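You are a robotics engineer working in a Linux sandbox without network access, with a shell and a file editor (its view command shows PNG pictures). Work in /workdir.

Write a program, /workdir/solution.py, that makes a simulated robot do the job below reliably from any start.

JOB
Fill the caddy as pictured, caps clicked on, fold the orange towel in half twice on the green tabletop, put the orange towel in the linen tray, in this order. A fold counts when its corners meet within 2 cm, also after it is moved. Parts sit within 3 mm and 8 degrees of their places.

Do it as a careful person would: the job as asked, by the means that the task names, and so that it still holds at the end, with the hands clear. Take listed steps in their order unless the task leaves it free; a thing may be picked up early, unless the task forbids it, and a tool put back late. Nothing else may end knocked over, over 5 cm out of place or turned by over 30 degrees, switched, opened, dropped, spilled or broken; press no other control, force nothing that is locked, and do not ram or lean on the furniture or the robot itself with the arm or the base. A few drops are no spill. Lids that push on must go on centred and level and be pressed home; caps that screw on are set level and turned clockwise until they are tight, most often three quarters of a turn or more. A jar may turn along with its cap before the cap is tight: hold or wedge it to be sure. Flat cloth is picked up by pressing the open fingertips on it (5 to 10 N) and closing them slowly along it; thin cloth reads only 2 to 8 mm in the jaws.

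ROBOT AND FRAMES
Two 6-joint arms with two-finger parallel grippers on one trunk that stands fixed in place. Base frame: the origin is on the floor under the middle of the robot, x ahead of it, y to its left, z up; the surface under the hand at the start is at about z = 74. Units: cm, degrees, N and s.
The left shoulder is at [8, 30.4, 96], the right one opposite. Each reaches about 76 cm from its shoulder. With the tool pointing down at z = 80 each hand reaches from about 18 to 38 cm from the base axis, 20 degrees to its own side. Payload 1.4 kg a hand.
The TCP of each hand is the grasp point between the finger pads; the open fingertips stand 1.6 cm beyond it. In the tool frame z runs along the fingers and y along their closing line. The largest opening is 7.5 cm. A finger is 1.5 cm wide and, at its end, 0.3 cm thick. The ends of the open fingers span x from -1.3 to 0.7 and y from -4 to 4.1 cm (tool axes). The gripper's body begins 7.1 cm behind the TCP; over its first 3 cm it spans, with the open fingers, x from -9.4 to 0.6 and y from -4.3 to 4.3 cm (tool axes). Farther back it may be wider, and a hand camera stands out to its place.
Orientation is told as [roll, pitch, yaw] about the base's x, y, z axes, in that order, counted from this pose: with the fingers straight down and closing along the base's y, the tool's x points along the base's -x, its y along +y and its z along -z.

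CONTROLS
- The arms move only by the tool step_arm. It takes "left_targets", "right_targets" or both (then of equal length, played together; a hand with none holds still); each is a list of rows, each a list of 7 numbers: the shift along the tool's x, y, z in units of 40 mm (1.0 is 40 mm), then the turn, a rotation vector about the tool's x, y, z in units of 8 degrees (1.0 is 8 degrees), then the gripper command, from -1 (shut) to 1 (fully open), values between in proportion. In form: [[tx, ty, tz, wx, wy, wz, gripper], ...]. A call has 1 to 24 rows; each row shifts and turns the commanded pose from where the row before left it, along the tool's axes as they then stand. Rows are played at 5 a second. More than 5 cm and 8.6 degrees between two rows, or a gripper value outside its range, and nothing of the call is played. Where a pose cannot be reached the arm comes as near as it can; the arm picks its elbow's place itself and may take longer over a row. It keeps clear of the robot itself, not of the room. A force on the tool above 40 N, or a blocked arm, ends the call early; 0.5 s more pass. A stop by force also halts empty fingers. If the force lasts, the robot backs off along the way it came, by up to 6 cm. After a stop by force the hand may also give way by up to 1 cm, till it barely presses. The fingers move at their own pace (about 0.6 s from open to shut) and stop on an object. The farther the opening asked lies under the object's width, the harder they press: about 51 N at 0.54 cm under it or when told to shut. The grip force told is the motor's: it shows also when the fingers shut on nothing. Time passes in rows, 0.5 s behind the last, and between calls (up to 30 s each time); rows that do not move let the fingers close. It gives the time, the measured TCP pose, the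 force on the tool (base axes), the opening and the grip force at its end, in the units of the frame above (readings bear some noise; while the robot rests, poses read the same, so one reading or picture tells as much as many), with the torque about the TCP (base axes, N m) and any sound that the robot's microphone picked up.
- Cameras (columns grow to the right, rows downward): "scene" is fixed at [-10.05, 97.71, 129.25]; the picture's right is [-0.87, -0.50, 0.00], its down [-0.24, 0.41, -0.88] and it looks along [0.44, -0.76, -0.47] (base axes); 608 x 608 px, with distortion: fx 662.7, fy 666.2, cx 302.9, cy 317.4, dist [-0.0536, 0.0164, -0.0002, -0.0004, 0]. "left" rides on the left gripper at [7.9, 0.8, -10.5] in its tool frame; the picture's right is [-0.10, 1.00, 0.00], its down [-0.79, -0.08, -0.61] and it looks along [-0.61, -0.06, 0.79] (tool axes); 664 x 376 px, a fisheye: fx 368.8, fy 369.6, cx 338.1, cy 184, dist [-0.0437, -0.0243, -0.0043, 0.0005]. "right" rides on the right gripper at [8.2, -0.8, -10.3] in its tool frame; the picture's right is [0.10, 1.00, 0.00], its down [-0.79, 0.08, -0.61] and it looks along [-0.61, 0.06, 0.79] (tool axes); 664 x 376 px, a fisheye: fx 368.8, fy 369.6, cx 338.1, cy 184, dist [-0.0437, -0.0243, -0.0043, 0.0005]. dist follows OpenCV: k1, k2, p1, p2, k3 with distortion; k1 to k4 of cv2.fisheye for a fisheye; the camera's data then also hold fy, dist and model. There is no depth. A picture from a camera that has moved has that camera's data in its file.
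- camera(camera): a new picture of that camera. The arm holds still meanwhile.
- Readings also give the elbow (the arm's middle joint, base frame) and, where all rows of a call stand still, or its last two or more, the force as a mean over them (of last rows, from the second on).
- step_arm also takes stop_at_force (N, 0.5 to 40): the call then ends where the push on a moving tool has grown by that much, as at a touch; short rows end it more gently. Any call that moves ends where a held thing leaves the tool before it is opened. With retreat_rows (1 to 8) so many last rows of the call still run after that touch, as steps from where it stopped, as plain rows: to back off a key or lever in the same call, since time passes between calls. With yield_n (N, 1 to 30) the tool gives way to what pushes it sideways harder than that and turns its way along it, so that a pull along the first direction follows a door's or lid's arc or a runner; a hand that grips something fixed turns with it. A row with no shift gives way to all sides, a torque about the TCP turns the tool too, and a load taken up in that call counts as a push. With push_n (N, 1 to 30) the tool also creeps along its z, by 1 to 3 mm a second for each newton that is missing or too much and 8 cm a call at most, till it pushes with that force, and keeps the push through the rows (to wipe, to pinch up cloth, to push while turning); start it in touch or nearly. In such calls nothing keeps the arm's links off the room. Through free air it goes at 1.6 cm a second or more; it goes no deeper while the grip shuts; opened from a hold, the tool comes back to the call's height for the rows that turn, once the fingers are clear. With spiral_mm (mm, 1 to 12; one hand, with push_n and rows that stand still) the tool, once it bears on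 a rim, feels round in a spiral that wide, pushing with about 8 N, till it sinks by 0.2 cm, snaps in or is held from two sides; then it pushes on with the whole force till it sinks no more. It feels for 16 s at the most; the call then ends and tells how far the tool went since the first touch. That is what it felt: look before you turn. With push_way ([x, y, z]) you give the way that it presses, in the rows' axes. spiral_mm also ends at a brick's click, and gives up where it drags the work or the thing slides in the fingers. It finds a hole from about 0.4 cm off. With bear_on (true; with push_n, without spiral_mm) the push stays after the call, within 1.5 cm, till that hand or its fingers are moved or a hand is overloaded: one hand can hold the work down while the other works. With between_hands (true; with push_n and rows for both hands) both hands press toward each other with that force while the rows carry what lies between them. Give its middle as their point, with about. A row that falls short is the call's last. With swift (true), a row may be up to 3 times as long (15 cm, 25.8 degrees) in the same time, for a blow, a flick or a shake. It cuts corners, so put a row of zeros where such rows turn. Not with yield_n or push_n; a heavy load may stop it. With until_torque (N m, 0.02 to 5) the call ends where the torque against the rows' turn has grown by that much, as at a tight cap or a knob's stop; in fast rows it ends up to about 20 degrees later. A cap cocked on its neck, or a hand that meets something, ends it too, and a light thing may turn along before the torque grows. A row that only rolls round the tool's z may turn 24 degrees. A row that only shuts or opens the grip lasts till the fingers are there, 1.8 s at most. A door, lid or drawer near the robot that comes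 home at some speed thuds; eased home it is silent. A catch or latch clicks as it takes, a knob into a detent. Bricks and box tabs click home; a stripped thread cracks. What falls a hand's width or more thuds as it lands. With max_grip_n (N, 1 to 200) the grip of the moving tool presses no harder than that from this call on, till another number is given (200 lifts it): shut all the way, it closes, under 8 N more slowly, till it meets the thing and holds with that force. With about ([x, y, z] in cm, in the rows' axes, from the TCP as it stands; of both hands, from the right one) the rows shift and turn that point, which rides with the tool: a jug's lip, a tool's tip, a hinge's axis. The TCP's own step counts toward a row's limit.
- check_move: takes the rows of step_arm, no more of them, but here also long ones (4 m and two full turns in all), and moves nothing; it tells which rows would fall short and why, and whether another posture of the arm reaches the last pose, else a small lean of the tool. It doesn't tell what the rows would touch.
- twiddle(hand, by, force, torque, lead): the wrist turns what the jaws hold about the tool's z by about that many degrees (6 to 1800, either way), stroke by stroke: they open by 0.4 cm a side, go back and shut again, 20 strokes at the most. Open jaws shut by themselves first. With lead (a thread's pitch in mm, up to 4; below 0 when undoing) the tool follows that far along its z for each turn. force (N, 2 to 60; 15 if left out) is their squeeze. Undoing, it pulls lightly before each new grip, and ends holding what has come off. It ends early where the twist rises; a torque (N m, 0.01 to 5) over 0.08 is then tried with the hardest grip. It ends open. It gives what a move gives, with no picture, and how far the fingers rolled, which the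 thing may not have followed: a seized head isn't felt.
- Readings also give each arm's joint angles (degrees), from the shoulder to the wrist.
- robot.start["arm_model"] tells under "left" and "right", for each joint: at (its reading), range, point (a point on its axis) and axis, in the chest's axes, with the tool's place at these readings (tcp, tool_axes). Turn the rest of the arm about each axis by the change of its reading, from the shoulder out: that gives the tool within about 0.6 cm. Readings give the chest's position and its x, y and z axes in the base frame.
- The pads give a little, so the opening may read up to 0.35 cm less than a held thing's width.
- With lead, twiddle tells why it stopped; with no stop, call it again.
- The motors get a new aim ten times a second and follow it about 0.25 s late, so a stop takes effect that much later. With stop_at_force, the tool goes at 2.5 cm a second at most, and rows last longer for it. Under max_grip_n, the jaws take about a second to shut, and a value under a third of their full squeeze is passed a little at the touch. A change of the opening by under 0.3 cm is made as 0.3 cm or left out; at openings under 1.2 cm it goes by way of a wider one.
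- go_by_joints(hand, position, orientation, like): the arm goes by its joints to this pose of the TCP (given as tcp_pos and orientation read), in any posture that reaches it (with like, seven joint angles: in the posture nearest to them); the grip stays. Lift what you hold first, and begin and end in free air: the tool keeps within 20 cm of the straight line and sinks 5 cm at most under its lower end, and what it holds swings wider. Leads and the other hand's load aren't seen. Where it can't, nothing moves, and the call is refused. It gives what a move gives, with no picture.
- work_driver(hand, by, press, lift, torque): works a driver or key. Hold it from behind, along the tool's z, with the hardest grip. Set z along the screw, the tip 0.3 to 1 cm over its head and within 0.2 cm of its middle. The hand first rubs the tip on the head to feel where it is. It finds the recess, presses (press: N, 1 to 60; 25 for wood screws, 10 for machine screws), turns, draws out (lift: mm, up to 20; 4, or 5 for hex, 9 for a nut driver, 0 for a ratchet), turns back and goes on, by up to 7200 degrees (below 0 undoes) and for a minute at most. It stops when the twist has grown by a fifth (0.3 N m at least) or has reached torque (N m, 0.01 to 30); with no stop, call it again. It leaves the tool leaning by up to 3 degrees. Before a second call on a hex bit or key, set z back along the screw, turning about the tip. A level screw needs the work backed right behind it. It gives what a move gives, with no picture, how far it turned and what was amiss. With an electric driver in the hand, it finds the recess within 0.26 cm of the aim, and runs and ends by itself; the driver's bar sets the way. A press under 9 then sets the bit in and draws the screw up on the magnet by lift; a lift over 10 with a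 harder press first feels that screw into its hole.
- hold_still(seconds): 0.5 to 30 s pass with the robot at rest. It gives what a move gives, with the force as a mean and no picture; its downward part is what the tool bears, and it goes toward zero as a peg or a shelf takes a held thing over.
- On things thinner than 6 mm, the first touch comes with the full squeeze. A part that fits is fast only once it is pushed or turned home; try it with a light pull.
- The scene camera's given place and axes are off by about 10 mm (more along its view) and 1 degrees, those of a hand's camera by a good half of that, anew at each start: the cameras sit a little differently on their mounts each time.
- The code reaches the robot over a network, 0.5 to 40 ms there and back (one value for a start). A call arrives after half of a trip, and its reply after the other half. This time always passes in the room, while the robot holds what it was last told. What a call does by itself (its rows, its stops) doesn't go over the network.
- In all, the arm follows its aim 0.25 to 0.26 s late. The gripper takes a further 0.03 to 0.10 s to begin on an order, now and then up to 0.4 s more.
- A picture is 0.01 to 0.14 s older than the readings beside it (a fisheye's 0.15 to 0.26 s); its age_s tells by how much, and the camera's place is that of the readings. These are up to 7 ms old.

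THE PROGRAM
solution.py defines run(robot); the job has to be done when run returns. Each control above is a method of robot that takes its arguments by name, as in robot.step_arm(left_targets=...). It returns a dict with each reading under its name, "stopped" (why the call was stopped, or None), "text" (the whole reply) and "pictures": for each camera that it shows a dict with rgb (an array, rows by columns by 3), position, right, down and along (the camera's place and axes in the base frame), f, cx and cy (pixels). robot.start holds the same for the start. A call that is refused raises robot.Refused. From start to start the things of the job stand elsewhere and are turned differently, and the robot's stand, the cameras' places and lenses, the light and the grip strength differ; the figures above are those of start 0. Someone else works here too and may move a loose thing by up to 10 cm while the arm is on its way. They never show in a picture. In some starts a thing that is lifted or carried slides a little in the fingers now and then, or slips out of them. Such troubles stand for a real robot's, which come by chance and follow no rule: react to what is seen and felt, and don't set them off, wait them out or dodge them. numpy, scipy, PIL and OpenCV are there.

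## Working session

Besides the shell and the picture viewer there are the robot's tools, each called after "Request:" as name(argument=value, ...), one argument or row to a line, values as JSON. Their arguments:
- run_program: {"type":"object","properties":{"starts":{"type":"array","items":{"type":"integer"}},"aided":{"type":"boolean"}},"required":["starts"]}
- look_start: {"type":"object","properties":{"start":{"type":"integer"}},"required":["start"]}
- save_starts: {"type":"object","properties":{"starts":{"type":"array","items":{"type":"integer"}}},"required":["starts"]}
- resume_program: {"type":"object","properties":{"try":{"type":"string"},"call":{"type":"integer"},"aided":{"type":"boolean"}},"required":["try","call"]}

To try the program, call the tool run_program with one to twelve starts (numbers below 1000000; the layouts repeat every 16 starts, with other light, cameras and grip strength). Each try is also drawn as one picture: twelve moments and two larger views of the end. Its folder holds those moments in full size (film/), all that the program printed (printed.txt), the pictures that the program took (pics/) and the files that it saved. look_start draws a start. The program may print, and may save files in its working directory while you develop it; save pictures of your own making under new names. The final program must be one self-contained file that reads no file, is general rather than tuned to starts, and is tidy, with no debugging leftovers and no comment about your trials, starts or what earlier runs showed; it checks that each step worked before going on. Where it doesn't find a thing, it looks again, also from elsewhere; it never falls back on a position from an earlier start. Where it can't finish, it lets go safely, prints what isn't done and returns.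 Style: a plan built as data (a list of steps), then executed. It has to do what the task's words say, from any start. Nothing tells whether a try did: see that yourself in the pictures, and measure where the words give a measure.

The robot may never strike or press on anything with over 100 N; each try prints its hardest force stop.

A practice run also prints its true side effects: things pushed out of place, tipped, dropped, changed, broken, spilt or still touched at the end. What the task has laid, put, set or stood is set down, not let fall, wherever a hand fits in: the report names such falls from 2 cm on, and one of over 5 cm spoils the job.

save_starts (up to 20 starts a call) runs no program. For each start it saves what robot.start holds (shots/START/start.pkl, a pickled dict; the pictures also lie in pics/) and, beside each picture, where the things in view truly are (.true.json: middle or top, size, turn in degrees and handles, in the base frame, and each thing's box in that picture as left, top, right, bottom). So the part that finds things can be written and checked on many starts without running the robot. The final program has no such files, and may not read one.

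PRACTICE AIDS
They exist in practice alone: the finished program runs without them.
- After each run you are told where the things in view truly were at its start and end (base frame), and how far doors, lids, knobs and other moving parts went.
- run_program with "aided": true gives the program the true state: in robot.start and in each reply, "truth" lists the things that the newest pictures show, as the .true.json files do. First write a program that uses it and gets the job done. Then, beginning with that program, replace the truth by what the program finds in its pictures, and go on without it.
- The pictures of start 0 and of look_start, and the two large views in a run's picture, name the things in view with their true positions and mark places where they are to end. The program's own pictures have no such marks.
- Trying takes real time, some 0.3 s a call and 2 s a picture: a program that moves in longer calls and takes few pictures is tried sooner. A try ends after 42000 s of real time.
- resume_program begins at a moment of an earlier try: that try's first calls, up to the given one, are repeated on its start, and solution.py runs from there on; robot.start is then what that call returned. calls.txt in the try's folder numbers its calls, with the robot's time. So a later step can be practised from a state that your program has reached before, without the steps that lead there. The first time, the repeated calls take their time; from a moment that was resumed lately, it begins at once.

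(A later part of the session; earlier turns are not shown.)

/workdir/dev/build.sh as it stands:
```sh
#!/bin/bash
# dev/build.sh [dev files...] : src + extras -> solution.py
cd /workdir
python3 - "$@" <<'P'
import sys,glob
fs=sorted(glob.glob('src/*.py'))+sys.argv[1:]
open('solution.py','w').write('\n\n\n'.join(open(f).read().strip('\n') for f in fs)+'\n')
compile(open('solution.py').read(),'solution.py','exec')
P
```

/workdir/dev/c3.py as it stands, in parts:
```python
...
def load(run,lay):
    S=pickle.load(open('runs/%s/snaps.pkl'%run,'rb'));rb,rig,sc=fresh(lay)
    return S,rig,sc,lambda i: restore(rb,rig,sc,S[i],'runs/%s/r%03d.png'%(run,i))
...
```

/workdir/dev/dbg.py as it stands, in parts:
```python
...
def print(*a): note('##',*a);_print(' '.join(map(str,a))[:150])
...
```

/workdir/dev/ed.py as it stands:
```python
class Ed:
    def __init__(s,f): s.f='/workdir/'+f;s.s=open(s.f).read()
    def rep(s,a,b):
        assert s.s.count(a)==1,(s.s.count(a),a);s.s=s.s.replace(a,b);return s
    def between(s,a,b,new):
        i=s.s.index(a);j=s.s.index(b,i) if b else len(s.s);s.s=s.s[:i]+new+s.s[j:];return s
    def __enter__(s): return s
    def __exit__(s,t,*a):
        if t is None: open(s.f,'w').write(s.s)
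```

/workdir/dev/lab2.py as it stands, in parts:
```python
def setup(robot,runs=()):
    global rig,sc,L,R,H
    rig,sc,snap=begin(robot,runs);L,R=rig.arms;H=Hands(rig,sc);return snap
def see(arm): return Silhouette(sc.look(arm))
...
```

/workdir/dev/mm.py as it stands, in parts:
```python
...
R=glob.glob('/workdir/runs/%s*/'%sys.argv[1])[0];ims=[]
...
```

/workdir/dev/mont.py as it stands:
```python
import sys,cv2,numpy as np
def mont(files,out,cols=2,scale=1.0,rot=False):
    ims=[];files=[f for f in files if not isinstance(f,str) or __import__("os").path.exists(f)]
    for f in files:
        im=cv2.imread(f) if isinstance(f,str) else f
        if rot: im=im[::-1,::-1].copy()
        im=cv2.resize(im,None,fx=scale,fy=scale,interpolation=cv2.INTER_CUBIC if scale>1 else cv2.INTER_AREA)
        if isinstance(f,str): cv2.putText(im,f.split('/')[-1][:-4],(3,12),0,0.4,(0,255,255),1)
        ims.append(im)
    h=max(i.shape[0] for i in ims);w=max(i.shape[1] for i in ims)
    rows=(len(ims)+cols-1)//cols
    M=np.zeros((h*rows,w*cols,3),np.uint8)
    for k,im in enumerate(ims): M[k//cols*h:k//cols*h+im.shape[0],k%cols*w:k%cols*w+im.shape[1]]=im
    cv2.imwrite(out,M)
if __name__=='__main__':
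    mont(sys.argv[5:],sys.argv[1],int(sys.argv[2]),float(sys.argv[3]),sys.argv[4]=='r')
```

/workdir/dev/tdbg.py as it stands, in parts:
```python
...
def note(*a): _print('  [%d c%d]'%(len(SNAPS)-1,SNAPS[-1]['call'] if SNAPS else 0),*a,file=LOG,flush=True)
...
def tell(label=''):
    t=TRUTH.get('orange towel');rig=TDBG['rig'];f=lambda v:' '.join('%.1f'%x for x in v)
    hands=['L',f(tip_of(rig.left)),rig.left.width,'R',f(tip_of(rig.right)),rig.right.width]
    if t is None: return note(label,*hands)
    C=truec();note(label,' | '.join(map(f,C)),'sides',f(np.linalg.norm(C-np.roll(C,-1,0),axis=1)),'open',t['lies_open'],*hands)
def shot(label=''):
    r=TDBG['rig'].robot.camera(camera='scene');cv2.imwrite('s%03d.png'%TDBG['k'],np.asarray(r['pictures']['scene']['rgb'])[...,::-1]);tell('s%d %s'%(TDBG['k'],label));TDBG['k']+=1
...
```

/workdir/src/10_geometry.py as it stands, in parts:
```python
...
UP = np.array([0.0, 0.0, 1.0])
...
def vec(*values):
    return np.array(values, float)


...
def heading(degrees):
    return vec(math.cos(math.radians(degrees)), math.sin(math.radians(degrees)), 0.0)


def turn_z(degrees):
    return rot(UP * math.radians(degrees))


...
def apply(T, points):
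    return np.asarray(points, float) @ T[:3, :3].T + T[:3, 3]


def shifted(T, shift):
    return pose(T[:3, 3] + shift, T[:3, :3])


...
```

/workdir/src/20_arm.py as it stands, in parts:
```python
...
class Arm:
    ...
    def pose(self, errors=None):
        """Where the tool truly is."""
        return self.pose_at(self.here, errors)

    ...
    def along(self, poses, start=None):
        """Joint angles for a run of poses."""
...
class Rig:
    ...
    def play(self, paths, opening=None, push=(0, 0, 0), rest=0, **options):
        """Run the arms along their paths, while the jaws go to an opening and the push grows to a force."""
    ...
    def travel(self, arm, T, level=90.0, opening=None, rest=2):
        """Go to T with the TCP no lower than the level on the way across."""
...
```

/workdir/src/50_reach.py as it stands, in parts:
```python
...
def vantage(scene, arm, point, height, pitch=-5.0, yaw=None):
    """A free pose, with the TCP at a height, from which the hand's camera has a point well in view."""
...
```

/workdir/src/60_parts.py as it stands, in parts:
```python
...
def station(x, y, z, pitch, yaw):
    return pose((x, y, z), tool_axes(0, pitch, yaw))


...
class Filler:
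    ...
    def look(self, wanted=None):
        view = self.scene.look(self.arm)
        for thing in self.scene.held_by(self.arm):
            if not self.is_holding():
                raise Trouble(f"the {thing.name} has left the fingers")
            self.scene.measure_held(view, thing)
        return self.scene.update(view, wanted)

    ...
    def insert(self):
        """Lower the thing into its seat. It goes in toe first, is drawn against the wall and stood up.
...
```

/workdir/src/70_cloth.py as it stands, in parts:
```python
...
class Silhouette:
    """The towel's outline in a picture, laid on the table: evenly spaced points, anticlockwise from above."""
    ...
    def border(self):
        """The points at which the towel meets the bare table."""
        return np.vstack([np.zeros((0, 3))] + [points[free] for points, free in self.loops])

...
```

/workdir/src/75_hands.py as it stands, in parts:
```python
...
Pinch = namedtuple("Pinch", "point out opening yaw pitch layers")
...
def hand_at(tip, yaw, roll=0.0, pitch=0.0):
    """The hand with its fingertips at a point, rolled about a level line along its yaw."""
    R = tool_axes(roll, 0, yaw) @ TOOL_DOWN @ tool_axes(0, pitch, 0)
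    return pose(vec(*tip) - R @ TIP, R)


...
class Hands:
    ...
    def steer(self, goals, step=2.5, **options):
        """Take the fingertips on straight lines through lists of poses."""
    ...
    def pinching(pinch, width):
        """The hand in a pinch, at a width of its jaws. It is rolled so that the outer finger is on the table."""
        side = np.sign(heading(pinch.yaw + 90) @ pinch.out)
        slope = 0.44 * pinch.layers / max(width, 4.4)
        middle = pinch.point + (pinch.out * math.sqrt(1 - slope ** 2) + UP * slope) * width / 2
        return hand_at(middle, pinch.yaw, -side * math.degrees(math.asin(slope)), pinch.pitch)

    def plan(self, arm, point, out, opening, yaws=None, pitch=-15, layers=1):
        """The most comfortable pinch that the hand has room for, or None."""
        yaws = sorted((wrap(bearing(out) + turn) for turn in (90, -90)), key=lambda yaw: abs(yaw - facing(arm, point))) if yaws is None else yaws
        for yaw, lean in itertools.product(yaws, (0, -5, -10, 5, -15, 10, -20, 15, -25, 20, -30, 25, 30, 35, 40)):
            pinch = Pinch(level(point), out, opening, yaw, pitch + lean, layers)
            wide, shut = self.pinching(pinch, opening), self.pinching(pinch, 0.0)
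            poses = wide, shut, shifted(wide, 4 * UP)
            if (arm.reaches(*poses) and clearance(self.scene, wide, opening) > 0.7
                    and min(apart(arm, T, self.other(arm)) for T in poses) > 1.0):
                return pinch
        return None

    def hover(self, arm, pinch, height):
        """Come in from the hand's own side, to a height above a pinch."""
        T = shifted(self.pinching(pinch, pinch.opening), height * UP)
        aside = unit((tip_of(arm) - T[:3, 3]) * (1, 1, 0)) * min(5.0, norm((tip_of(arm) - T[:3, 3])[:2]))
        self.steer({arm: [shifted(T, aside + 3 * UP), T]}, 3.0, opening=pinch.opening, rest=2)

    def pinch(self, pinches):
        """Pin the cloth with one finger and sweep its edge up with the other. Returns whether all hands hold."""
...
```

```bash
cd /workdir && cat dev/b.sh dev/dbg.py dev/res.py dev/tdbg.py dev/lab2.py dev/lab3.py dev/e22.py dev/e25.py dev/e28.py dev/e29.py dev/e30.py dev/e32.py
```

```text
#!/bin/bash
cd /workdir; dev/build.sh dev/dbg.py dev/res.py dev/tdbg.py dev/lab2.py dev/lab3.py dev/$1.py
import time,pickle
np.set_printoptions(suppress=True,linewidth=250,precision=2)
NAMES={'caddy':'shower caddy','blue bottle':'shampoo bottle','green bottle':'shower gel bottle','pink bottle':'conditioner bottle','mug':'tooth mug','blue cap':'blue bottle cap','green cap':'green bottle cap','pink cap':'pink bottle cap','soap':'guest soap','brush':'small nail brush','coin holder':'token holder','coin':'shower coin'}
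TRUTH={};SNAPS=[];KEYS=set()
_print=print;LOG=open('log.txt','w')
def note(*a): _print('  [%d]'%(len(SNAPS)-1),*a,file=LOG,flush=True)
def print(*a): note('##',*a);_print(' '.join(map(str,a))[:150])
def snapshot(sc):
    return dict(mean=sc.mean.copy(),cov=sc.cov.copy(),arms={a.name:{k:copy.deepcopy(v) for k,v in vars(a).items() if k not in('errors','index','kin')} for a in sc.rig.arms},
        things={n:(t.holder.name if t.holder else None,t.offset,t.placed,t.seated) for n,t in sc.things.items()})
_look=Scene.look
def _look2(self,arm):
    rb=self.rig.robot;snap=snapshot(self);snap['arm']=arm.name
    class P:
        def camera(s,camera):
            p=rb.camera(camera=camera);snap['truth']=p.get('truth',[]);snap['pic']={k:v for k,v in p['pictures'][camera].items() if k!='rgb'};return p
    self.rig.robot=P()
    try: v=_look(self,arm)
    finally: self.rig.robot=rb
    for t in snap['truth']: TRUTH[t['name']]=t
    v.number=len(SNAPS);SNAPS.append(snap);cv2.imwrite('r%03d.png'%v.number,v.rgb[...,::-1].astype(np.uint8));return v
Scene.look=_look2
_update=Scene.update
def _update2(self,view,wanted=None):
    seen=_update(self,view,wanted)
    im=np.ascontiguousarray(view.rgb[...,::-1].astype(np.uint8))
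    for t in self.things.values():
        if t.found:
            for x in outline(view,t.shape,t.pose(),self.around(view,t))[1]: cv2.circle(im,tuple(np.rint(x*16).astype(int)),10,(0,0,255) if t in seen else (255,255,0),-1,cv2.LINE_AA,4)
    cv2.imwrite('o%03d.jpg'%view.number,im[::-1,::-1])
    return seen
Scene.update=_update2
_take=Rig.take
def _take2(self,reply):
    new=[k for k in reply if not k.startswith(('left','right','chest')) and k not in('stopped','text','t','pictures','truth','stops so far')]
    if new: note('REPLY t',reply.get('t'),{k:reply[k] for k in new})
    _take(self,reply)
Rig.take=_take2
def tru(n): return np.array(TRUTH[NAMES[n]]['centre']) if NAMES[n] in TRUTH else np.zeros(3)
def dump(): pickle.dump(SNAPS,open('snaps.pkl','wb'))
def resumed(robot,runs):
    class F: start=pickle.load(open('/workdir/shots/0/start.pkl','rb'))
    rig=Rig(F);sc=Scene(rig);rig.robot=robot
    name,pic=next(iter(robot.start['pictures'].items()))
    allsn=[(norm(vec(*s['pic']['position'])-pic['position']),run,i,s) for run,i in runs for s in [pickle.load(open('/workdir/runs/%s/snaps.pkl'%run,'rb'))[i]]]
    d,run,i,snap=min(allsn,key=lambda e:e[0]);note('resumed',run,i,d)
    n=len(snap['mean']);sc.mean[:n]=snap['mean'];sc.cov[:n,:n]=snap['cov']
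    for a in rig.arms: vars(a).update(copy.deepcopy(snap['arms'][a.name]))
    for n,(h,o,pl,se) in snap['things'].items():
        t=sc.things[n];t.holder=None if h is None else sc.things.get(h) or getattr(rig,h);t.offset=o;t.placed=pl;t.seated=se
    return rig,sc,snap
TDBG={'n':0,'k':0,'obj':None}
class Counted:
    def __init__(s,robot): s.r=robot
    def __getattr__(s,name):
        f=getattr(s.r,name)
        if name in('start','Refused'): return f
        def g(**k):
            TDBG['n']+=1;r=f(**k)
            for t in r.get('truth') or []: TRUTH[t['name']]=t
            return r
        return g
_snapshot=snapshot
def snapshot(sc):
    d=_snapshot(sc);d['call']=TDBG['n']+1;o=TDBG['obj']
    if o is not None:
        d['state']={k:copy.deepcopy({a.name:x for a,x in v.items()} if isinstance(v,dict) else v) for k,v in vars(o).items() if k not in('rig','scene','hands','left','right','arms')}
    return d
def note(*a): _print('  [%d c%d]'%(len(SNAPS)-1,SNAPS[-1]['call'] if SNAPS else 0),*a,file=LOG,flush=True)
def truec(): return np.array(TRUTH['orange towel']['own_corners'])
def tell(label=''):
    t=TRUTH.get('orange towel');rig=TDBG['rig'];f=lambda v:' '.join('%.1f'%x for x in v)
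    hands=['L',f(tip_of(rig.left)),rig.left.width,'R',f(tip_of(rig.right)),rig.right.width]
    if t is None: return note(label,*hands)
    C=truec();note(label,' | '.join(map(f,C)),'sides',f(np.linalg.norm(C-np.roll(C,-1,0),axis=1)),'open',t['lies_open'],*hands)
def shot(label=''):
    r=TDBG['rig'].robot.camera(camera='scene');cv2.imwrite('s%03d.png'%TDBG['k'],np.asarray(r['pictures']['scene']['rgb'])[...,::-1]);tell('s%d %s'%(TDBG['k'],label));TDBG['k']+=1
def begin(robot,runs=()):
    """a fresh rig, or the state of the snapshot that the try is resumed from"""
    if len(robot.start['pictures'])>1:
        rig=Rig(Counted(robot));TDBG['rig']=rig;return rig,Scene(rig),None
    name,pic=next(iter(robot.start['pictures'].items()))
    def unlike(run,i): return np.abs(cv2.imread('/workdir/runs/%s/r%03d.png'%(run,i))[...,::-1].astype(float)-pic['rgb']).mean()
    close=[(run,i) for run in runs for i,s in enumerate(pickle.load(open('/workdir/runs/%s/snaps.pkl'%run,'rb'))) if norm(vec(*s['pic']['position'])-pic['position'])<0.3]
    rig,sc,snap=resumed(robot,[min(close,key=lambda e:unlike(*e))]);rig.robot=Counted(robot);TDBG['rig']=rig;TDBG['n']=snap.get('call',0)
    for t in snap['truth']: TRUTH[t['name']]=t
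    return rig,sc,snap
def adopt(obj,snap):
    TDBG['obj']=obj
    for k,v in (snap or {}).get('state',{}).items(): setattr(obj,k,{getattr(obj.rig,a):x for a,x in v.items()} if isinstance(v,dict) else v)
    return obj
def setup(robot,runs=()):
    global rig,sc,L,R,H
    rig,sc,snap=begin(robot,runs);L,R=rig.arms;H=Hands(rig,sc);return snap
def see(arm): return Silhouette(sc.look(arm))
def go(lines,**k): H.steer({a:[l[a] for l in lines] for a in lines[0]},**k)
def taut(make,w0,w1,step=2,lim=1.2):
    for w in np.arange(w0,w1,step):
        go([make(w)],rest=1);got=(tip_of(L)-tip_of(R))[1];note('  w',w,round(got,2),L.width,R.width)
        if w-got>lim: break
    return got
def corners(arm,thick=CLOTH):
    cs=[c for c in Silhouette(sc.look(arm),thick).corners() if c.flaw<0.9];note('corners',arm.name,[(c.point[:2].round(1).tolist(),round(c.angle),round(float(c.flaw),2),round(bearing(inward(c)))) for c in cs]);return cs
def take(arm,c,toward,depth=3.8,side=1.5,gap=1.2,pitch=-15,way=1):
    for k in range(2):
        i=int(np.argmax(c.edges@unit(level(toward)-c.point)));along=c.edges[i];into=cross(UP,along)*(1-2*i)
        p=H.plan(arm,c.point+depth*into+side*along,-into,depth+gap,[bearing(along*way)],pitch)
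        if k==0:
            H.hover(arm,p,2.5);c=min(corners(arm)+[c._replace(point=c.point+1.5*UP)],key=lambda d:norm(d.point-c.point));c=c._replace(point=level(c.point))
    ok=H.pinch(arm,p);see(arm);tell('took');return p
PITCH={'left':-15,'right':-15}
def sheet(x,z,y,w,fwd=0,yaw=0):
    u=heading(yaw+90)
    for f in range(fwd,130,2):
        P={a:hand_at(vec(x,y,z)+a.side*u*w/2,yaw-90,f,PITCH[a.name]) for a in (L,R)}
        if all(a.reaches(T,margin=3) for a,T in P.items()): return P
    raise Trouble('no sheet pose %s'%((x,y,z),))
def line(x,z,yl,w,yaws,pitch=(0,0)): return {L:hand_at((x,yl,z),yaws[0],0,pitch[0]),R:hand_at((x,yl-w,z),yaws[1],0,pitch[1])}
def run(robot):
    try: body(robot)
    except Exception as e:
        import traceback;print('TROUBLE',e);note(' < '.join('%s:%d'%(f.name,f.lineno) for f in traceback.extract_tb(e.__traceback__)[::-1]))
    finally: dump()
def near(arm,p,thick=CLOTH):
    cs=Silhouette(sc.look(arm),thick).corners();c=min(cs+[Corner(p+5*UP,np.eye(3)[:2],0,9)],key=lambda c:norm(c.point-p)+2*min(c.flaw,1));c=c._replace(point=level(c.point))
    note('corner',arm.name,c.point[:2],round(c.angle),round(float(c.flaw),2),round(bearing(inward(c))),'tip',tip_of(arm));return c
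def tails(B,t=1): return {a:near(a,B[a],t).point for a in (L,R)}
def pinches(B,d,z,way,opening=6.8,side=1.8):
    u=unit(B[L]-B[R]);f=cross(u,UP)
    return {a:Pinch(B[a]+way*d*f-a.side*side*u+z*UP,-way*f,opening,bearing(f)-90,PITCH[a.name],2) for a in (L,R)}
def at(B,d,z,way,roll=0): return {a:hand_at(p.point,p.yaw,roll,p.pitch) for a,p in pinches(B,d,z,way).items()}
class B: c=vec(43,-9,74);yaw=0
def bp(d,s=0,z=0): return B.c+d*heading(B.yaw)+s*heading(B.yaw+90)+z*UP
def held(d,z,w,yaws=(-90,90),pitch=(-10,-10)): return {a:hand_at(bp(d,a.side*w/2,z),B.yaw+y,0,p) for a,y,p in zip((L,R),yaws,pitch)}
def spot(arm,p,thick=CLOTH,lim=3):
    cs=[c for c in Silhouette(sc.look(arm),thick).corners() if norm(c.point-level(p))<lim]
    c=min(cs,key=lambda c:norm(c.point-level(p))/lim+c.flaw,default=None)
    note('corner',arm.name,c and (c.point[:2],round(c.angle),round(float(c.flaw),2),round(bearing(inward(c)))),len(cs),'tip',tip_of(arm));return c
def corner_pinch(arm,c,toward,depth=3.8,side=1.5,pitch=-10):
    i=int(np.argmax(c.edges@unit(level(toward)-c.point)));along=c.edges[i];into=cross(UP,along)*(1-2*i)
    return H.plan(arm,c.point+depth*into+side*along,-into,depth+1.2,[bearing(along)],pitch)
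def take_corners(C,toward):
    P={}
    for a,c in C.items():
        H.hover(a,corner_pinch(a,c,toward[a]),2.5);C[a]=c=spot(a,c.point) or c;P[a]=corner_pinch(a,c,toward[a])
    H.pinch(P)
    for a in C: see(a)
    tell('took');return P
def stretch(make,w0,w1=60,step=1.5,lim=1.2):
    for w in np.arange(w0,w1,step):
        go([make(w)],rest=1);got=norm(tip_of(L)-tip_of(R))
        if w-got>lim: break
    note('span',w,got,L.width,R.width);return got
def body(robot):
    setup(robot,['037_start5']);PITCH['right']=-12;y=-9;w=26.5;x0=30
    go([sheet(x0+24,95,y,w),sheet(x0+16,90.5,y+1,w),sheet(x0+9,83,y+2,w)],step=1.5,rest=2)
    def tails(B): return {a:near(a,B[a]).point for a in (L,R)}
    B=tails({a:vec(x0,y+15*a.side,74) for a in (L,R)})
    def pinches(B,d,z,side=1.5):
        u=unit(B[L]-B[R]);f=cross(u,UP)
        return {a:Pinch(B[a]+d*f-a.side*side*u+z*UP,-f,5.0,bearing(f)-90,PITCH[a.name],1) for a in (L,R)}
    def at(B,d,z,side=1.5): return {a:H.pinching(p,0) for a,p in pinches(B,d,z,side).items()}
    s=(norm(B[L]-B[R])-w)/2
    go([at(B,5,8,s)],step=1.5,rest=2);B=tails(B)
    go([at(B,0.5,1.2,s)],step=1,rest=2);H.let_go(pinches(B,0.5,1.2,s));shot('overhang')
    A={a:near(a,B[a]-(4,0,0)).point for a in (L,R)}
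    P=pinches(A,3.8,0)
    for a in (L,R):
        H.steer({a:[shifted(H.pinching(P[a],5),2.5*UP)]},opening=5,rest=1);H.pinch(a,P[a]);see(a);tell()
    go([at(B,6,10),at(B,16,17),at(B,24,22)],step=1.5,rest=2);shot('up')
    go([at(B,16,16.5),at(B,8,8)],step=1.5,rest=2);B=tails(B);tell()
    go([at(B,4.5,3)],step=1,rest=2);B=tails(B);tell()
    go([at(B,3.8,1.2)],step=0.7,rest=2);shot();H.let_go(pinches(B,3.8,1.2));shot('folded');tails(B)
def body(robot):
    setup(robot,['044_start5']);PITCH.update(left=-25,right=-8)
    A={L:vec(28.5,1.6,74),R:vec(29.95,-21.5,74)};D=5.3;u=unit(A[L]-A[R]);A[R]+=1.7*u;h=24.7
    P=pinches(A,D,0,1);go([{a:shifted(H.pinching(p,p.opening),2.5*UP) for a,p in P.items()}],opening=6.8,rest=2)
    H.pinch(P);see(L);see(R);tell()
    go([at(A,6,8,1,10),at(A,12,20,1),at(A,12,h+2,1),at(A,3,h+2,1)],step=1.5,rest=8);shot('hang')
    go([at(A,3,h+0.8,1),at(A,11,h-2.2,1)],step=1.5);shot()
    go([at(A,19,h-8.7,1),at(A,21,h-13,1)],step=1.5);shot()
    go([at(A,16,10,1),at(A,13,8,1)],step=1.2,rest=2)
    f=cross(u,UP);B=tails({a:A[a]+3*f for a in A});B[R]+=1.7*u;tell()
    go([at(B,D+1.2,5,1,8)],step=1.2,rest=2);B=tails(B);B[R]+=1.7*u;tell()
    Q=pinches(B,D,2.3,1);go([{a:H.pinching(q,0) for a,q in Q.items()}],step=0.8,rest=1);see(L);H.let_go(Q);shot('over')
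    tails(B,2)
def body(robot):
    setup(robot,['046_start5'])
    H.steer({L:[shifted(L.pose(),(0,3,12))],R:[shifted(R.pose(),(0,0,8))]});rig.travel(L,station(22,40,104,0,0),93)
    c=vec(40.7,1.6,74);f=heading(6);u=heading(96)
    p=H.plan(R,c-5.3*u,u,7.5,[6],-5,3.4);note(p);H.hover(R,p,4.5);see(R)
    H.pinch({R:p});see(R);tell()
    H.steer({R:[hand_at(c-7*u+8*UP,6),hand_at(c-12*u+16*UP,6),hand_at(c-20*u+23*UP,6),hand_at(c-23*u+30*UP,6)]},1.5,rest=5);shot('hang')
    T=pose((40.9,-38.8,74),turn_z(-2));yaw=-2
    end=apply(T,(-12.5+5.3,0,0.4));d=heading(yaw);h=21
    def at(s,z): return hand_at(end+s*d+z*UP,yaw+90,0,-10)
    H.steer({R:[at(h-2,31)]},1.5,rest=8);shot('over')
    H.steer({R:[at(h-2,h+1),at(h-7,h-2),at(h-14,h-8)]},1.2);shot()
    H.steer({R:[at(2.5,7),at(0,2.6)]},1.2);shot();see(R)
    H.let_go({R:Pinch(end+2.0*UP,-d,7,yaw+90,-10,2)});shot('free');see(R)
    H.steer({R:[shifted(R.pose(),6*UP),vantage(sc,R,apply(T,(-12,-7,0)),86,0,60)]},rest=2);see(R)
def body(robot):
    setup(robot);F=Filler(rig,sc)
    for a in rig.arms: rig.settle(a)
    rig.travel(R,station(*PARK['right']),95)
    F.survey()
    for seat in SEATS:
        note(seat.thing)
        try: F.fill(seat);note('TRUE rel',tru(seat.thing)-tru(seat.base),TRUTH.get(NAMES[seat.thing],{}).get('tilt'),'caddy',tru('caddy'))
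        except Trouble as e: print('TROUBLE',e)
    rig.travel(L,station(*PARK['left']),93)
    for st in ((32,-8,96,-5,50),(36,0,92,-10,30),(28,-30,100,5,-20),(32,-45,95,10,0),(27,-20,98,0,20)):
        rig.travel(R,station(*st),93,WIDEST);v=sc.look(R);note([t.name for t in sc.update(v)])
    sc.look(R);note('end',sc.tray.spot,sc.things['coin holder'].spot,sc.caddy.spot)
def body(robot):
    setup(robot,['050_start36'])
    S=[see(R)];F=Footprint(S);rig.travel(R,vantage(sc,R,F.middle,90,0,80),90);S.append(see(R));H.stand_by(R)
    rig.travel(L,vantage(sc,L,F.middle,90,0,-70),93);S.append(see(L));H.stand_by(L);F=Footprint(S)
    a,b=sorted(F.ends(),key=lambda p:-p[1]);note('heap',F.middle,F.area,a,b)
    for arm,e in((R,b),(L,a)):
        out=F.outward(e)
        for depth,opening in((4.5,5.7),(6.5,7)):
            p=H.plan(arm,e-depth*out,out,opening,pitch=-5);H.hover(arm,p,5);see(arm)
            if H.pinch({arm:p}): break
        see(arm);tell()
        if arm is R: H.steer({R:[hand_at(level(a+(10,-24,0),84),p.yaw)]})
    yl=3;yaws=(0,0);d=22
    w=stretch(lambda w:line(42,104,yl,w,yaws),30,step=2)-1
    go([line(27,74+d+4,yl,w,yaws)],rest=8);shot('hang')
    go([line(27,74+d+2,yl,w,yaws),line(46,74+d-4,yl,w,yaws),line(57,74+d-12,yl,w,yaws),line(57,81,yl,w-4,yaws)],step=2,rest=1);shot('laid')
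    rig.set_jaws([L],WIDEST,rest=2);rig.rise(L,90);rig.travel(L,vantage(sc,L,level((38,yl-10)),90,0,-30),90)
    c=spot(L,(38,yl-10),lim=12);take_corners({L:c},{L:tip_of(R)})
    Y=dict(yaws=(-90,0),pitch=(-10,0));H.steer({L:[hand_at(level(c.point+(4,2,0),90),-75)],R:[hand_at(level(tip_of(R)+(-4,3,0),92),0)]})
    w=stretch(lambda w:held(5,33,w,**Y),40);h=26.5
    go([held(5,h+4,w,**Y)],rest=8);see(L);see(R);shot('hang2')
    go([held(-9,h-3,w,**Y)],step=1.5);shot()
    go([held(-17,h-10,w,**Y),held(-18,6,w,**Y)],step=1.5,rest=1);shot();see(L);see(R)
def free(arm,at,yaw,lim=10):
    rig.set_jaws([arm],WIDEST,rest=2);rig.rise(arm,90);rig.travel(arm,vantage(sc,arm,level(at),90,0,yaw),90);return spot(arm,at,lim=lim)
def take1(arm,c,toward,way=1):
    for k in range(2):
        i=int(np.argmax(c.edges@unit(level(toward)-c.point)));along=c.edges[i];into=cross(UP,along)*(1-2*i)
        p=H.plan(arm,c.point+3.8*into+1.5*along,-into,5,[bearing(along*way)],-15)
        if k==0: H.hover(arm,p,2.5);c=spot(arm,c.point) or c
    H.pinch({arm:p});see(arm);tell('took');return p
def body(robot):
    setup(robot,['051_start36']);yl=3;PITCH['right']=-12
    take1(L,spot(L,(42,-3)),(57,3));yaws=(10,0)
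    w=stretch(lambda w:line(45,106,yl,w,yaws),38,step=2)-1
    go([line(56,105,yl,w,yaws)],rest=8)
    go([line(56,101,yl,w,yaws),line(41,96,yl,w,yaws),line(31,88,yl,w,yaws),line(27,81,yl,w,yaws)],step=2);shot('lay2')
    H.steer({L:[hand_at((27,yl+4,79),50)]})
    c=free(R,(50,yl+1),60);take1(R,c,tip_of(L),-1)
    y=yl-15;w=26.5
    H.steer({L:[hand_at((30,yl+2,90),30),hand_at((36,yl+2,102),-40,0,-15)],R:[hand_at((50,yl-8,90),-20,0,-15),hand_at((52,yl-15,102),-45,0,-15)]})
    go([sheet(46,108,y,w-1)])
    go([sheet(44,116,y,w),sheet(40,124,y,w),sheet(30,124,y,w)],rest=10);shot('hang')
    go([sheet(30,121.5,y,w),sheet(38,118.5,y,w)],step=1.5)
    go([sheet(46,112,y,w),sheet(58,97,y,w)],step=2,rest=2);shot();see(L);see(R)
    go([sheet(56,84,y,w),sheet(54,78,y,w)],step=2,rest=1)
    rig.set_jaws([R],WIDEST,rest=2);H.steer({R:[hand_at((45,y-14,92),-60),hand_at((33,y-6,92),0)]})
    H.steer({L:[hand_at((54,yl,79),0)]})
    rig.travel(R,vantage(sc,R,level((31,yl)),88,0,30),88);c=spot(R,(31,yl),lim=8);shot()
```

```bash
cd /workdir && cat > dev/e33.py <<'EOF'
def body(robot):
    setup(robot,['046_start5'])
    H.steer({L:[shifted(L.pose(),(0,3,12))],R:[shifted(R.pose(),(0,0,8))]});rig.travel(L,station(22,40,104,0,0),93)
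    f=heading(6);u=heading(96);c=vec(40.7,1.6,74)-12.5*u+7.5*f
    rig.travel(R,hand_at(c-2*f-6*u+14*UP,96),88);S=Silhouette(sc.look(R),1.5)
    b=S.border();b=b[(np.abs((b-c)@u)<4)&(np.abs((b-c)@f)<5)];c=c+np.median((b-c)@f)*f;note('spine',c)
    D=5.3
    p=H.plan(R,c-D*f,f,7.5,[96],0,3.4);note(p);H.hover(R,p,4.5);see(R)
    H.pinch({R:p});see(R);tell()
    H.steer({R:[hand_at(c-7*f+6*UP,96),hand_at(c-11*f+11*UP,96),hand_at(c-13*f+18*UP,96)]},1.2,rest=5);shot('hang')
    T=pose((40.9,-38.8,74),turn_z(-2));yaw=-2
    end=apply(T,(0,-7+D,0.4));d=heading(yaw+90);h=15-D
    def at(s,z): return hand_at(end+s*d+z*UP,yaw,0,0)
    H.steer({R:[at(h-2,18)]},1.5,rest=8);shot('over')
    H.steer({R:[at(h-1,h+1),at(h-4,h-1),at(3,4)]},1.0);shot()
    q=Pinch(end+1.6*UP,-d,6,yaw,0,3.4)
    H.steer({R:[shifted(H.pinching(q,0),1.5*d),H.pinching(q,0)]},0.8);shot();see(R)
    rig.play({R:R.along([H.pinching(q,w) for w in np.linspace(0,6.5,11)[1:]])},6.5,rest=4);H.steer({R:[shifted(R.pose(),4*UP)]},1.0,rest=2);shot('free');see(R)
    H.steer({R:[shifted(R.pose(),6*UP),vantage(sc,R,apply(T,(-12,7,0)),86,0,60)]},rest=2);see(R);tell()
EOF
dev/b.sh e33; cat dev/lg.sh dev/mm.py; python3 - <<'EOF'
import pickle
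s=pickle.load(open('/workdir/runs/046_start5/snaps.pkl','rb'))[-1]
print([t for t in s['truth'] if 'towel' in t['name']])
EOF
```

```text
#!/bin/bash
# lg.sh RUNNO : the log of a run
for f in /workdir/runs/$1*/log.txt; do echo "== $f"; sed 's/array//g;s/np.float64//g;s/  */ /g' $f | cut -c1-${2:-230}; done
"""mm.py RUNNO COLS SCALE r4 s2 ... : montage of hand (upright) and cropped scene pictures"""
import sys,glob;sys.path.insert(0,'/workdir/dev')
from mont import mont
import cv2
R=glob.glob('/workdir/runs/%s*/'%sys.argv[1])[0];ims=[]
for k in sys.argv[4:]:
    im=cv2.imread(R+'%s%03d.%s'%(k[0].lower(),int(k[1:]),'jpg' if k[0]=='o' else 'png'))
    if im is None: continue
    im=im[::-1,::-1].copy() if k[0]=='r' else im if k[0]=='o' else cv2.resize(im[0:344] if k[0]=='S' else im[130:400,70:547],(664,376))
    cv2.putText(im,k,(3,16),0,0.6,(0,255,255),1);ims.append(im)
mont(ims,'/workdir/v/m.png',int(sys.argv[2]),float(sys.argv[3]))
[{'name': 'orange towel', 'centre': [42.1, -7.6, 75.3], 'corners': [[32.3, 3.1, 74.4], [37.4, -20.8, 74.3], [50.8, -18.8, 75.5], [48.5, 5.1, 75.2]], 'top_z': 78.1, 'own_corners': [[34.2, 2.8, 74.3], [32.3, 3.1, 74.4], [32.7, 2.4, 75.0], [34.2, 2.3, 76.4]], 'lies_open': 0.28}]
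```

Request:
resume_program(
  try="046_start5",
  call=179,
  aided=true,
)

```text
start 5: the program ran to its end; ended at 306 s after 9 calls; force stops 0; side effects: kit towel is still touched; picture: runs/056_start5/film.png
truly, at the start (base frame, cm): shampoo bottle middle [40.8, 48.7, 79.1], turned -102.0 degrees; shower gel bottle middle [39.7, 38.6, 79.1], turned -61.0 degrees; conditioner bottle middle [42.8, 18.5, 79.1], turned 176.0 degrees; tooth mug middle [32.6, 51.9, 77.5], turned 15.0 degrees; guest soap middle [33.6, 62.7, 75.1], turned -150.0 degrees; small nail brush middle [26.9, 22.4, 75.2], turned -50.0 degrees; shower coin middle [42.4, 28.9, 75.8], turned -113.0 degrees; blue bottle cap middle [49.3, 56.6, 75.0], turned 50.0 degrees; green bottle cap middle [35.4, 31.1, 75.0], turned 165.0 degrees; pink bottle cap middle [29.6, 39.9, 75.0], turned 172.0 degrees; orange towel middle [50.1, -6.4, 76.1], its own corners [[49.3, -0.8, 74.2], [58.5, -14.3, 74.3], [51.1, -19.2, 75.3], [43.6, 4.9, 74.3]], 26% lying open; green tabletop top [57.0, 4.0, 74.0], turned 90.0 degrees; kit basket top [39.9, -37.8, 74.4], turned -92.0 degrees; token holder middle [42.6, 28.8, 74.7], turned -113.0 degrees; linen tray middle [39.9, -37.8, 76.2], turned -92.0 degrees
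truly, at the end (base frame, cm): shampoo bottle middle [40.8, 48.7, 79.1], turned -102.0 degrees; shower gel bottle middle [39.7, 38.6, 79.1], turned -61.0 degrees; conditioner bottle middle [42.8, 18.5, 79.1], turned 176.0 degrees; tooth mug middle [32.6, 51.9, 77.5], turned 15.0 degrees; guest soap middle [33.6, 62.7, 75.1], turned -150.0 degrees; small nail brush middle [26.9, 22.4, 75.2], turned -50.0 degrees; blue bottle cap middle [49.3, 56.6, 75.0], turned 50.0 degrees; green bottle cap middle [35.4, 31.1, 75.0], turned 165.0 degrees; pink bottle cap middle [29.6, 39.9, 75.0], turned 172.0 degrees; orange towel middle [42.1, -7.6, 75.3], its own corners [[34.2, 2.8, 74.3], [32.3, 3.1, 74.4], [32.7, 2.4, 75.0], [34.2, 2.3, 76.4]], 28% lying open; green tabletop top [57.0, 4.0, 74.0], turned 90.0 degrees; linen tray middle [39.9, -37.8, 76.2], turned -92.0 degrees
TROUBLE the right hand cannot reach [ 48.  -10.6  76.3]
```

```bash
cd /workdir && dev/lg.sh 056; python3 dev/mm.py 056 2 0.8 r0 r1
```

```text
== /workdir/runs/056_start5/log.txt
 [-1 c0] resumed 046_start5 8 0.017320508075690456
 [-1 c0] APART 1.9995687201879713
 [0 c184] spine [50.45 -9.94 74. ]
 [0 c184] Pinch(point=([ 45.18, -10.5 , 74. ]), out=([0.99, 0.1 , 0. ]), opening=7.5, yaw=96, pitch=-10, layers=3.4)
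 [1 c186] ## TROUBLE the right hand cannot reach [ 48. -10.6 76.3]
 [1 c186] along:292 < pinch:1833 < body:2029 < run:1983
```

View /workdir/v/m.png

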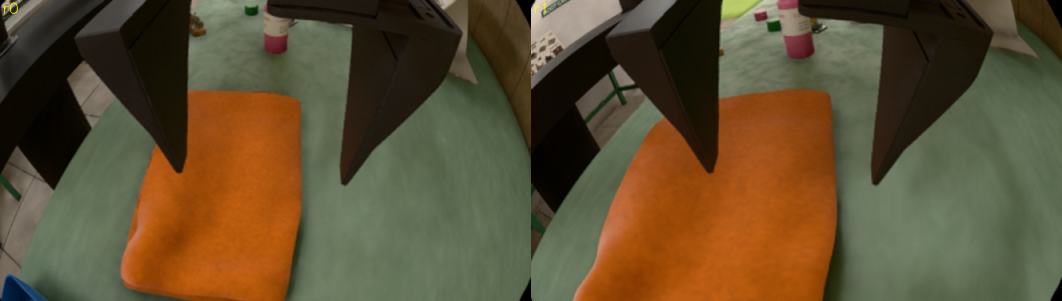

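```bash
cd /workdir && python3 - <<'EOF'
import sys;sys.path.insert(0,'dev')
from ed import Ed
with Ed('src/75_hands.py') as e:
    e.rep("poses = wide, shut, shifted(wide, 4 * UP)","poses = wide, shut, self.pinching(pinch, 4.4), shifted(wide, 4 * UP)")
with Ed('dev/e33.py') as e:
    e.rep("[96],0,3.4);note(p)","[96],0,3.0);k=p.pitch;note(p)")
    e.rep("hand_at(c-7*f+6*UP,96),hand_at(c-11*f+11*UP,96),hand_at(c-13*f+18*UP,96)","hand_at(c-7*f+6*UP,96,0,k),hand_at(c-11*f+11*UP,96,0,k),hand_at(c-13*f+18*UP,96,0,k)")
    e.rep("z*UP,yaw,0,0)","z*UP,yaw,0,k)")
    e.rep("-d,6,yaw,0,3.4)","-d,6,yaw,k,3.0)")
EOF
dev/b.sh e33
```

```text
(no output)
```

Request:
resume_program(
  try="046_start5",
  call=179,
  aided=true,
)

```text
start 5: the program ran to its end; ended at 341 s after 28 calls; force stops 0; side effects: none; picture: runs/057_start5/film.png
truly, at the start (base frame, cm): shampoo bottle middle [40.8, 48.7, 79.1], turned -102.0 degrees; shower gel bottle middle [39.7, 38.6, 79.1], turned -61.0 degrees; conditioner bottle middle [42.8, 18.5, 79.1], turned 176.0 degrees; tooth mug middle [32.6, 51.9, 77.5], turned 15.0 degrees; guest soap middle [33.6, 62.7, 75.1], turned -150.0 degrees; small nail brush middle [26.9, 22.4, 75.2], turned -50.0 degrees; shower coin middle [42.4, 28.9, 75.8], turned -113.0 degrees; blue bottle cap middle [49.3, 56.6, 75.0], turned 50.0 degrees; green bottle cap middle [35.4, 31.1, 75.0], turned 165.0 degrees; pink bottle cap middle [29.6, 39.9, 75.0], turned 172.0 degrees; orange towel middle [50.1, -6.4, 76.1], its own corners [[49.3, -0.8, 74.2], [58.5, -14.3, 74.3], [51.1, -19.2, 75.3], [43.6, 4.9, 74.3]], 26% lying open; green tabletop top [57.0, 4.0, 74.0], turned 90.0 degrees; kit basket top [39.9, -37.8, 74.4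], turned -92.0 degrees; token holder middle [42.6, 28.8, 74.7], turned -113.0 degrees; linen tray middle [39.9, -37.8, 76.2], turned -92.0 degrees
truly, at the end (base frame, cm): shampoo bottle middle [40.8, 48.7, 79.1], turned -102.0 degrees; shower gel bottle middle [39.7, 38.6, 79.1], turned -61.0 degrees; conditioner bottle middle [42.8, 18.5, 79.1], turned 176.0 degrees; tooth mug middle [32.6, 51.9, 77.5], turned 15.0 degrees; guest soap middle [33.6, 62.7, 75.1], turned -150.0 degrees; small nail brush middle [26.9, 22.4, 75.2], turned -50.0 degrees; blue bottle cap middle [49.3, 56.6, 75.0], turned 50.0 degrees; green bottle cap middle [35.4, 31.1, 75.0], turned 165.0 degrees; pink bottle cap middle [29.6, 39.9, 75.0], turned 172.0 degrees; orange towel middle [42.7, -34.8, 77.0], its own corners [[50.7, -32.0, 74.7], [51.2, -27.5, 79.6], [50.5, -27.2, 80.5], [49.0, -28.1, 80.7]], 19% lying open; green tabletop top [57.0, 4.0, 74.0], turned 90.0 degrees; kit basket top [39.9, -37.8, 74.4], turned -92.0 degrees; linen tray middle [39.9, -37.8, 76.2], turned -92.0 degrees
```

```bash
cd /workdir && dev/lg.sh 057; python3 dev/mm.py 057 3 0.7 r2 s0 s1 s2 s3 r3 s4 r4 r5
```

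```text
== /workdir/runs/057_start5/log.txt
 [-1 c0] resumed 046_start5 8 0.017320508075690456
 [-1 c0] APART 1.9995687201879713
 [0 c184] spine [50.38 -9.95 74. ]
 [0 c184] Pinch(point=([ 45.11, -10.51, 74. ]), out=([0.99, 0.1 , 0. ]), opening=7.5, yaw=96, pitch=-10, layers=3.0)
 [1 c186] pinched [('right', ([ 45.11, -10.51]), 96, -10, 1.56)] [1.6]
 [2 c191] 34.4 2.7 74.3 | 32.5 2.9 74.3 | 32.8 2.3 75.0 | 34.4 2.3 76.2 sides 1.9 1.0 2.0 1.9 open 0.24 L 21.8 40.0 102.6 7.49 R 45.1 -10.6 75.8 1.56
 [2 c191] s0 hang 39.4 -5.0 76.1 | 37.9 -4.2 75.6 | 35.1 -2.9 77.1 | 35.1 -2.7 79.8 sides 1.8 3.4 2.7 6.1 open 0.13 L 21.8 40.0 102.6 7.49 R 37.4 -11.2 92.1 1.6
 [2 c191] s1 over 47.4 -32.9 75.9 | 51.0 -26.2 78.1 | 49.8 -25.3 78.2 | 49.3 -26.1 80.3 sides 7.9 1.5 2.3 8.3 open 0.12 L 21.8 40.0 102.6 7.49 R 40.7 -33.0 92.2 1.06
 [2 c191] s2 50.5 -32.1 74.7 | 51.4 -26.5 79.1 | 50.7 -26.4 79.9 | 49.8 -27.7 80.4 sides 7.2 1.1 1.7 7.2 open 0.15 L 21.8 40.0 102.6 7.49 R 40.9 -37.5 78.3 1.06
 [2 c191] s3 50.7 -32.0 74.7 | 51.2 -27.4 79.7 | 50.4 -27.1 80.5 | 49.3 -28.1 80.7 sides 6.8 1.2 1.5 7.3 open 0.17 L 21.8 40.0 102.6 7.49 R 41.2 -40.7 76.4 1.06
 [3 c201] s4 free 50.7 -32.0 74.7 | 51.2 -27.5 79.6 | 50.5 -27.2 80.5 | 49.0 -28.1 80.7 sides 6.7 1.2 1.8 7.4 open 0.19 L 21.8 40.0 102.6 7.49 R 40.8 -43.8 80.7 6.54
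 [5 c207] 50.7 -32.0 74.7 | 51.2 -27.5 79.6 | 50.5 -27.2 80.5 | 49.0 -28.1 80.7 sides 6.7 1.2 1.8 7.4 open 0.19 L 21.8 40.0 102.6 7.49 R 27.2 -33.1 84.4 6.54
```

View /workdir/v/m.png

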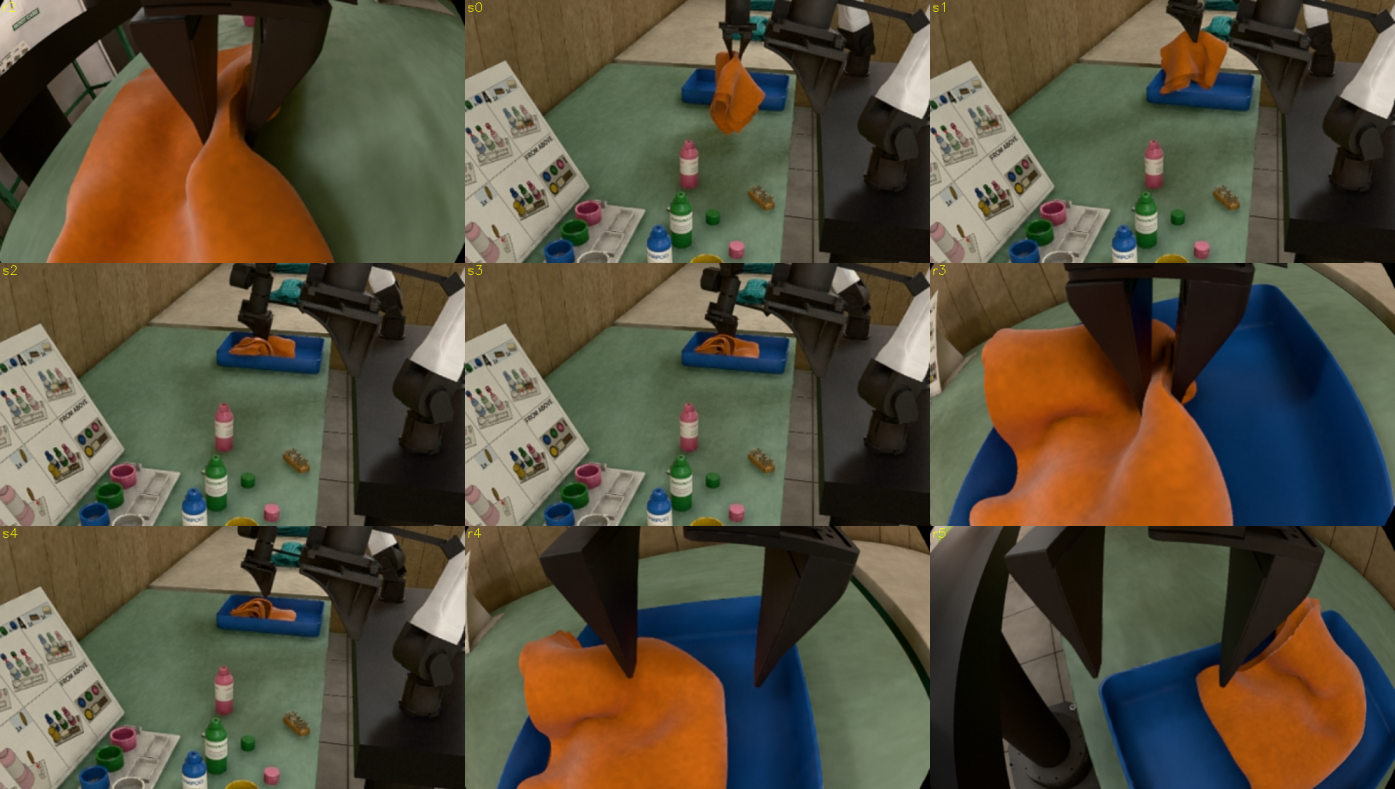

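```bash
cd /workdir; cat dev/lay3.py; python3 dev/lay3.py | head -40; ls -t v | head -3
```

```text
import sys;sys.path.insert(0,'/workdir/dev')
from lay2 import *
def boxgap(P,c,size,yaw):
    a=np.radians(yaw);R=np.array([[np.cos(a),-np.sin(a)],[np.sin(a),np.cos(a)]])
    o=np.abs((P-np.array(c[:2]))@R)-np.array(size)/2
    return np.linalg.norm(np.maximum(o,0),axis=-1)+np.minimum(o.max(-1),0)
G=np.stack(np.meshgrid(np.linspace(-9,9,10),np.linspace(-25,25,26)),-1).reshape(-1,2)
C=np.stack(np.meshgrid(np.arange(26,56.),np.arange(-30,20.)),-1).reshape(-1,2)
best={}
for k,l in enumerate(LAY):
    cc=np.array(l['caddy']);out=[]
    for yaw in range(-50,51,5):
        a=np.radians(yaw);R=np.array([[np.cos(a),-np.sin(a)],[np.sin(a),np.cos(a)]]);P=C[:,None]+G@R.T
        g=np.min([boxgap(P,cc,(21.6,12.4),90)-3,boxgap(P,cc+(20,-2),(58,22),90)-1,boxgap(P,l['tray'],(31,21),l['tray'][2]),np.linalg.norm(P-l['holder'],axis=-1)-2.2,P[...,0]-max(l['front'],17)+1.5],0).min(1)
        rad=lambda p,s: np.linalg.norm(C+R@p-(8,30.4*s),axis=-1)
        own=np.max([rad((d,23.5*s),s) for s in(1,-1) for d in(-5,5)],0);near=np.min([rad((d,23.5*s),s) for s in(1,-1) for d in(-5,5)],0)
        over=np.minimum(rad((0,-20),1),rad((0,20),-1))
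        ok=(own<52)&(near>19)&(over<56)&(rad((0,0),-1)<50)
        g=np.where(ok,g,-9);i=g.argmax();out.append((g[i],yaw,C[i],over[i]))
    b=max(out,key=lambda o:min(o[0],5)-abs(o[1])/30);best[k]=b
    print(k,'yaw0 %.1f'%out[10][0],'best %.1f'%b[0],b[1:3],round(b[3]))
draw(lambda k,im: cv2.polylines(im,[px(boxpts(best[k][2],(18,50),best[k][1]))],True,(0,120,255),2))
0 yaw0 -1.9 best 0.0 (35, array([40., -1.])) 50
1 yaw0 -0.7 best 2.1 (30, array([42., -1.])) 53
2 yaw0 0.8 best 2.8 (5, array([31., -8.])) 47
3 yaw0 0.3 best 1.1 (5, array([ 32., -10.])) 46
4 yaw0 3.5 best 3.5 (0, array([34., -9.])) 49
5 yaw0 1.5 best 1.5 (0, array([32.,  0.])) 56
6 yaw0 0.7 best 1.8 (-15, array([ 36., -18.])) 46
7 yaw0 1.5 best 1.5 (0, array([38., -8.])) 52
8 yaw0 0.5 best 0.5 (0, array([31.,  0.])) 55
9 yaw0 -1.2 best -0.8 (-5, array([38., -8.])) 53
10 yaw0 0.3 best 0.8 (10, array([ 50., -10.])) 56
11 yaw0 2.5 best 2.5 (0, array([38., -9.])) 51
12 yaw0 4.3 best 4.3 (0, array([ 30., -20.])) 38
13 yaw0 -1.4 best -0.8 (-5, array([33.,  7.])) 49
14 yaw0 0.3 best 1.5 (-10, array([37., -5.])) 56
15 yaw0 3.2 best 3.5 (-5, array([ 43., -11.])) 54
m.png
m2.png
a.png
```

```bash
cd /workdir && cat dev/lay2.py | tail -12; ls -lt v | head -4
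```

```text
    cv2.fillPoly(im,[px(boxpts(cc,(21.6,12.4),90))],(150,150,150))
    cv2.fillPoly(im,[px(boxpts(cc+(20,-2),(52,20),90))],(235,235,255))
    cv2.fillPoly(im,[px(boxpts((0,0),(31,90),0))],(60,60,60))
    cv2.fillPoly(im,[px(boxpts(l['tray'],(31,21),l['tray'][2]))],(255,120,0))
    cv2.circle(im,tuple(px(l['holder'])[0]),int(2*S),(0,0,0),-1);cv2.circle(im,tuple(px(l['towel'])[0]),int(3*S),(0,120,255),-1)
    for y in (30.4,-30.4): cv2.circle(im,tuple(px([8,y])[0]),int(54*S),(0,0,255),1)
    if extra: extra(k,im)
    cv2.putText(im,str(k),(3,15),0,0.6,(0,0,0),2);ims.append(cv2.copyMakeBorder(im,1,1,1,1,0))
  cv2.imwrite('/workdir/v/m.png',np.vstack([np.hstack(ims[i:i+4]) for i in range(0,16,4)]))
if __name__=='__main__':
  draw(lambda k,im: cv2.polylines(im,[px(boxpts((78,-40),(15,50),0))],True,(0,120,255),1) if k==0 else 0)
  for k,l in enumerate(LAY): print(k,*[np.round(v).astype(int).tolist() for v in l.values()])
total 30484
-rw-r--r-- 1 agent agent  105394 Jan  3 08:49 m.png
-rw-r--r-- 1 agent agent 1410825 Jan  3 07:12 m2.png
-rw-r--r-- 1 agent agent 2106531 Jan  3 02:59 a.png
```

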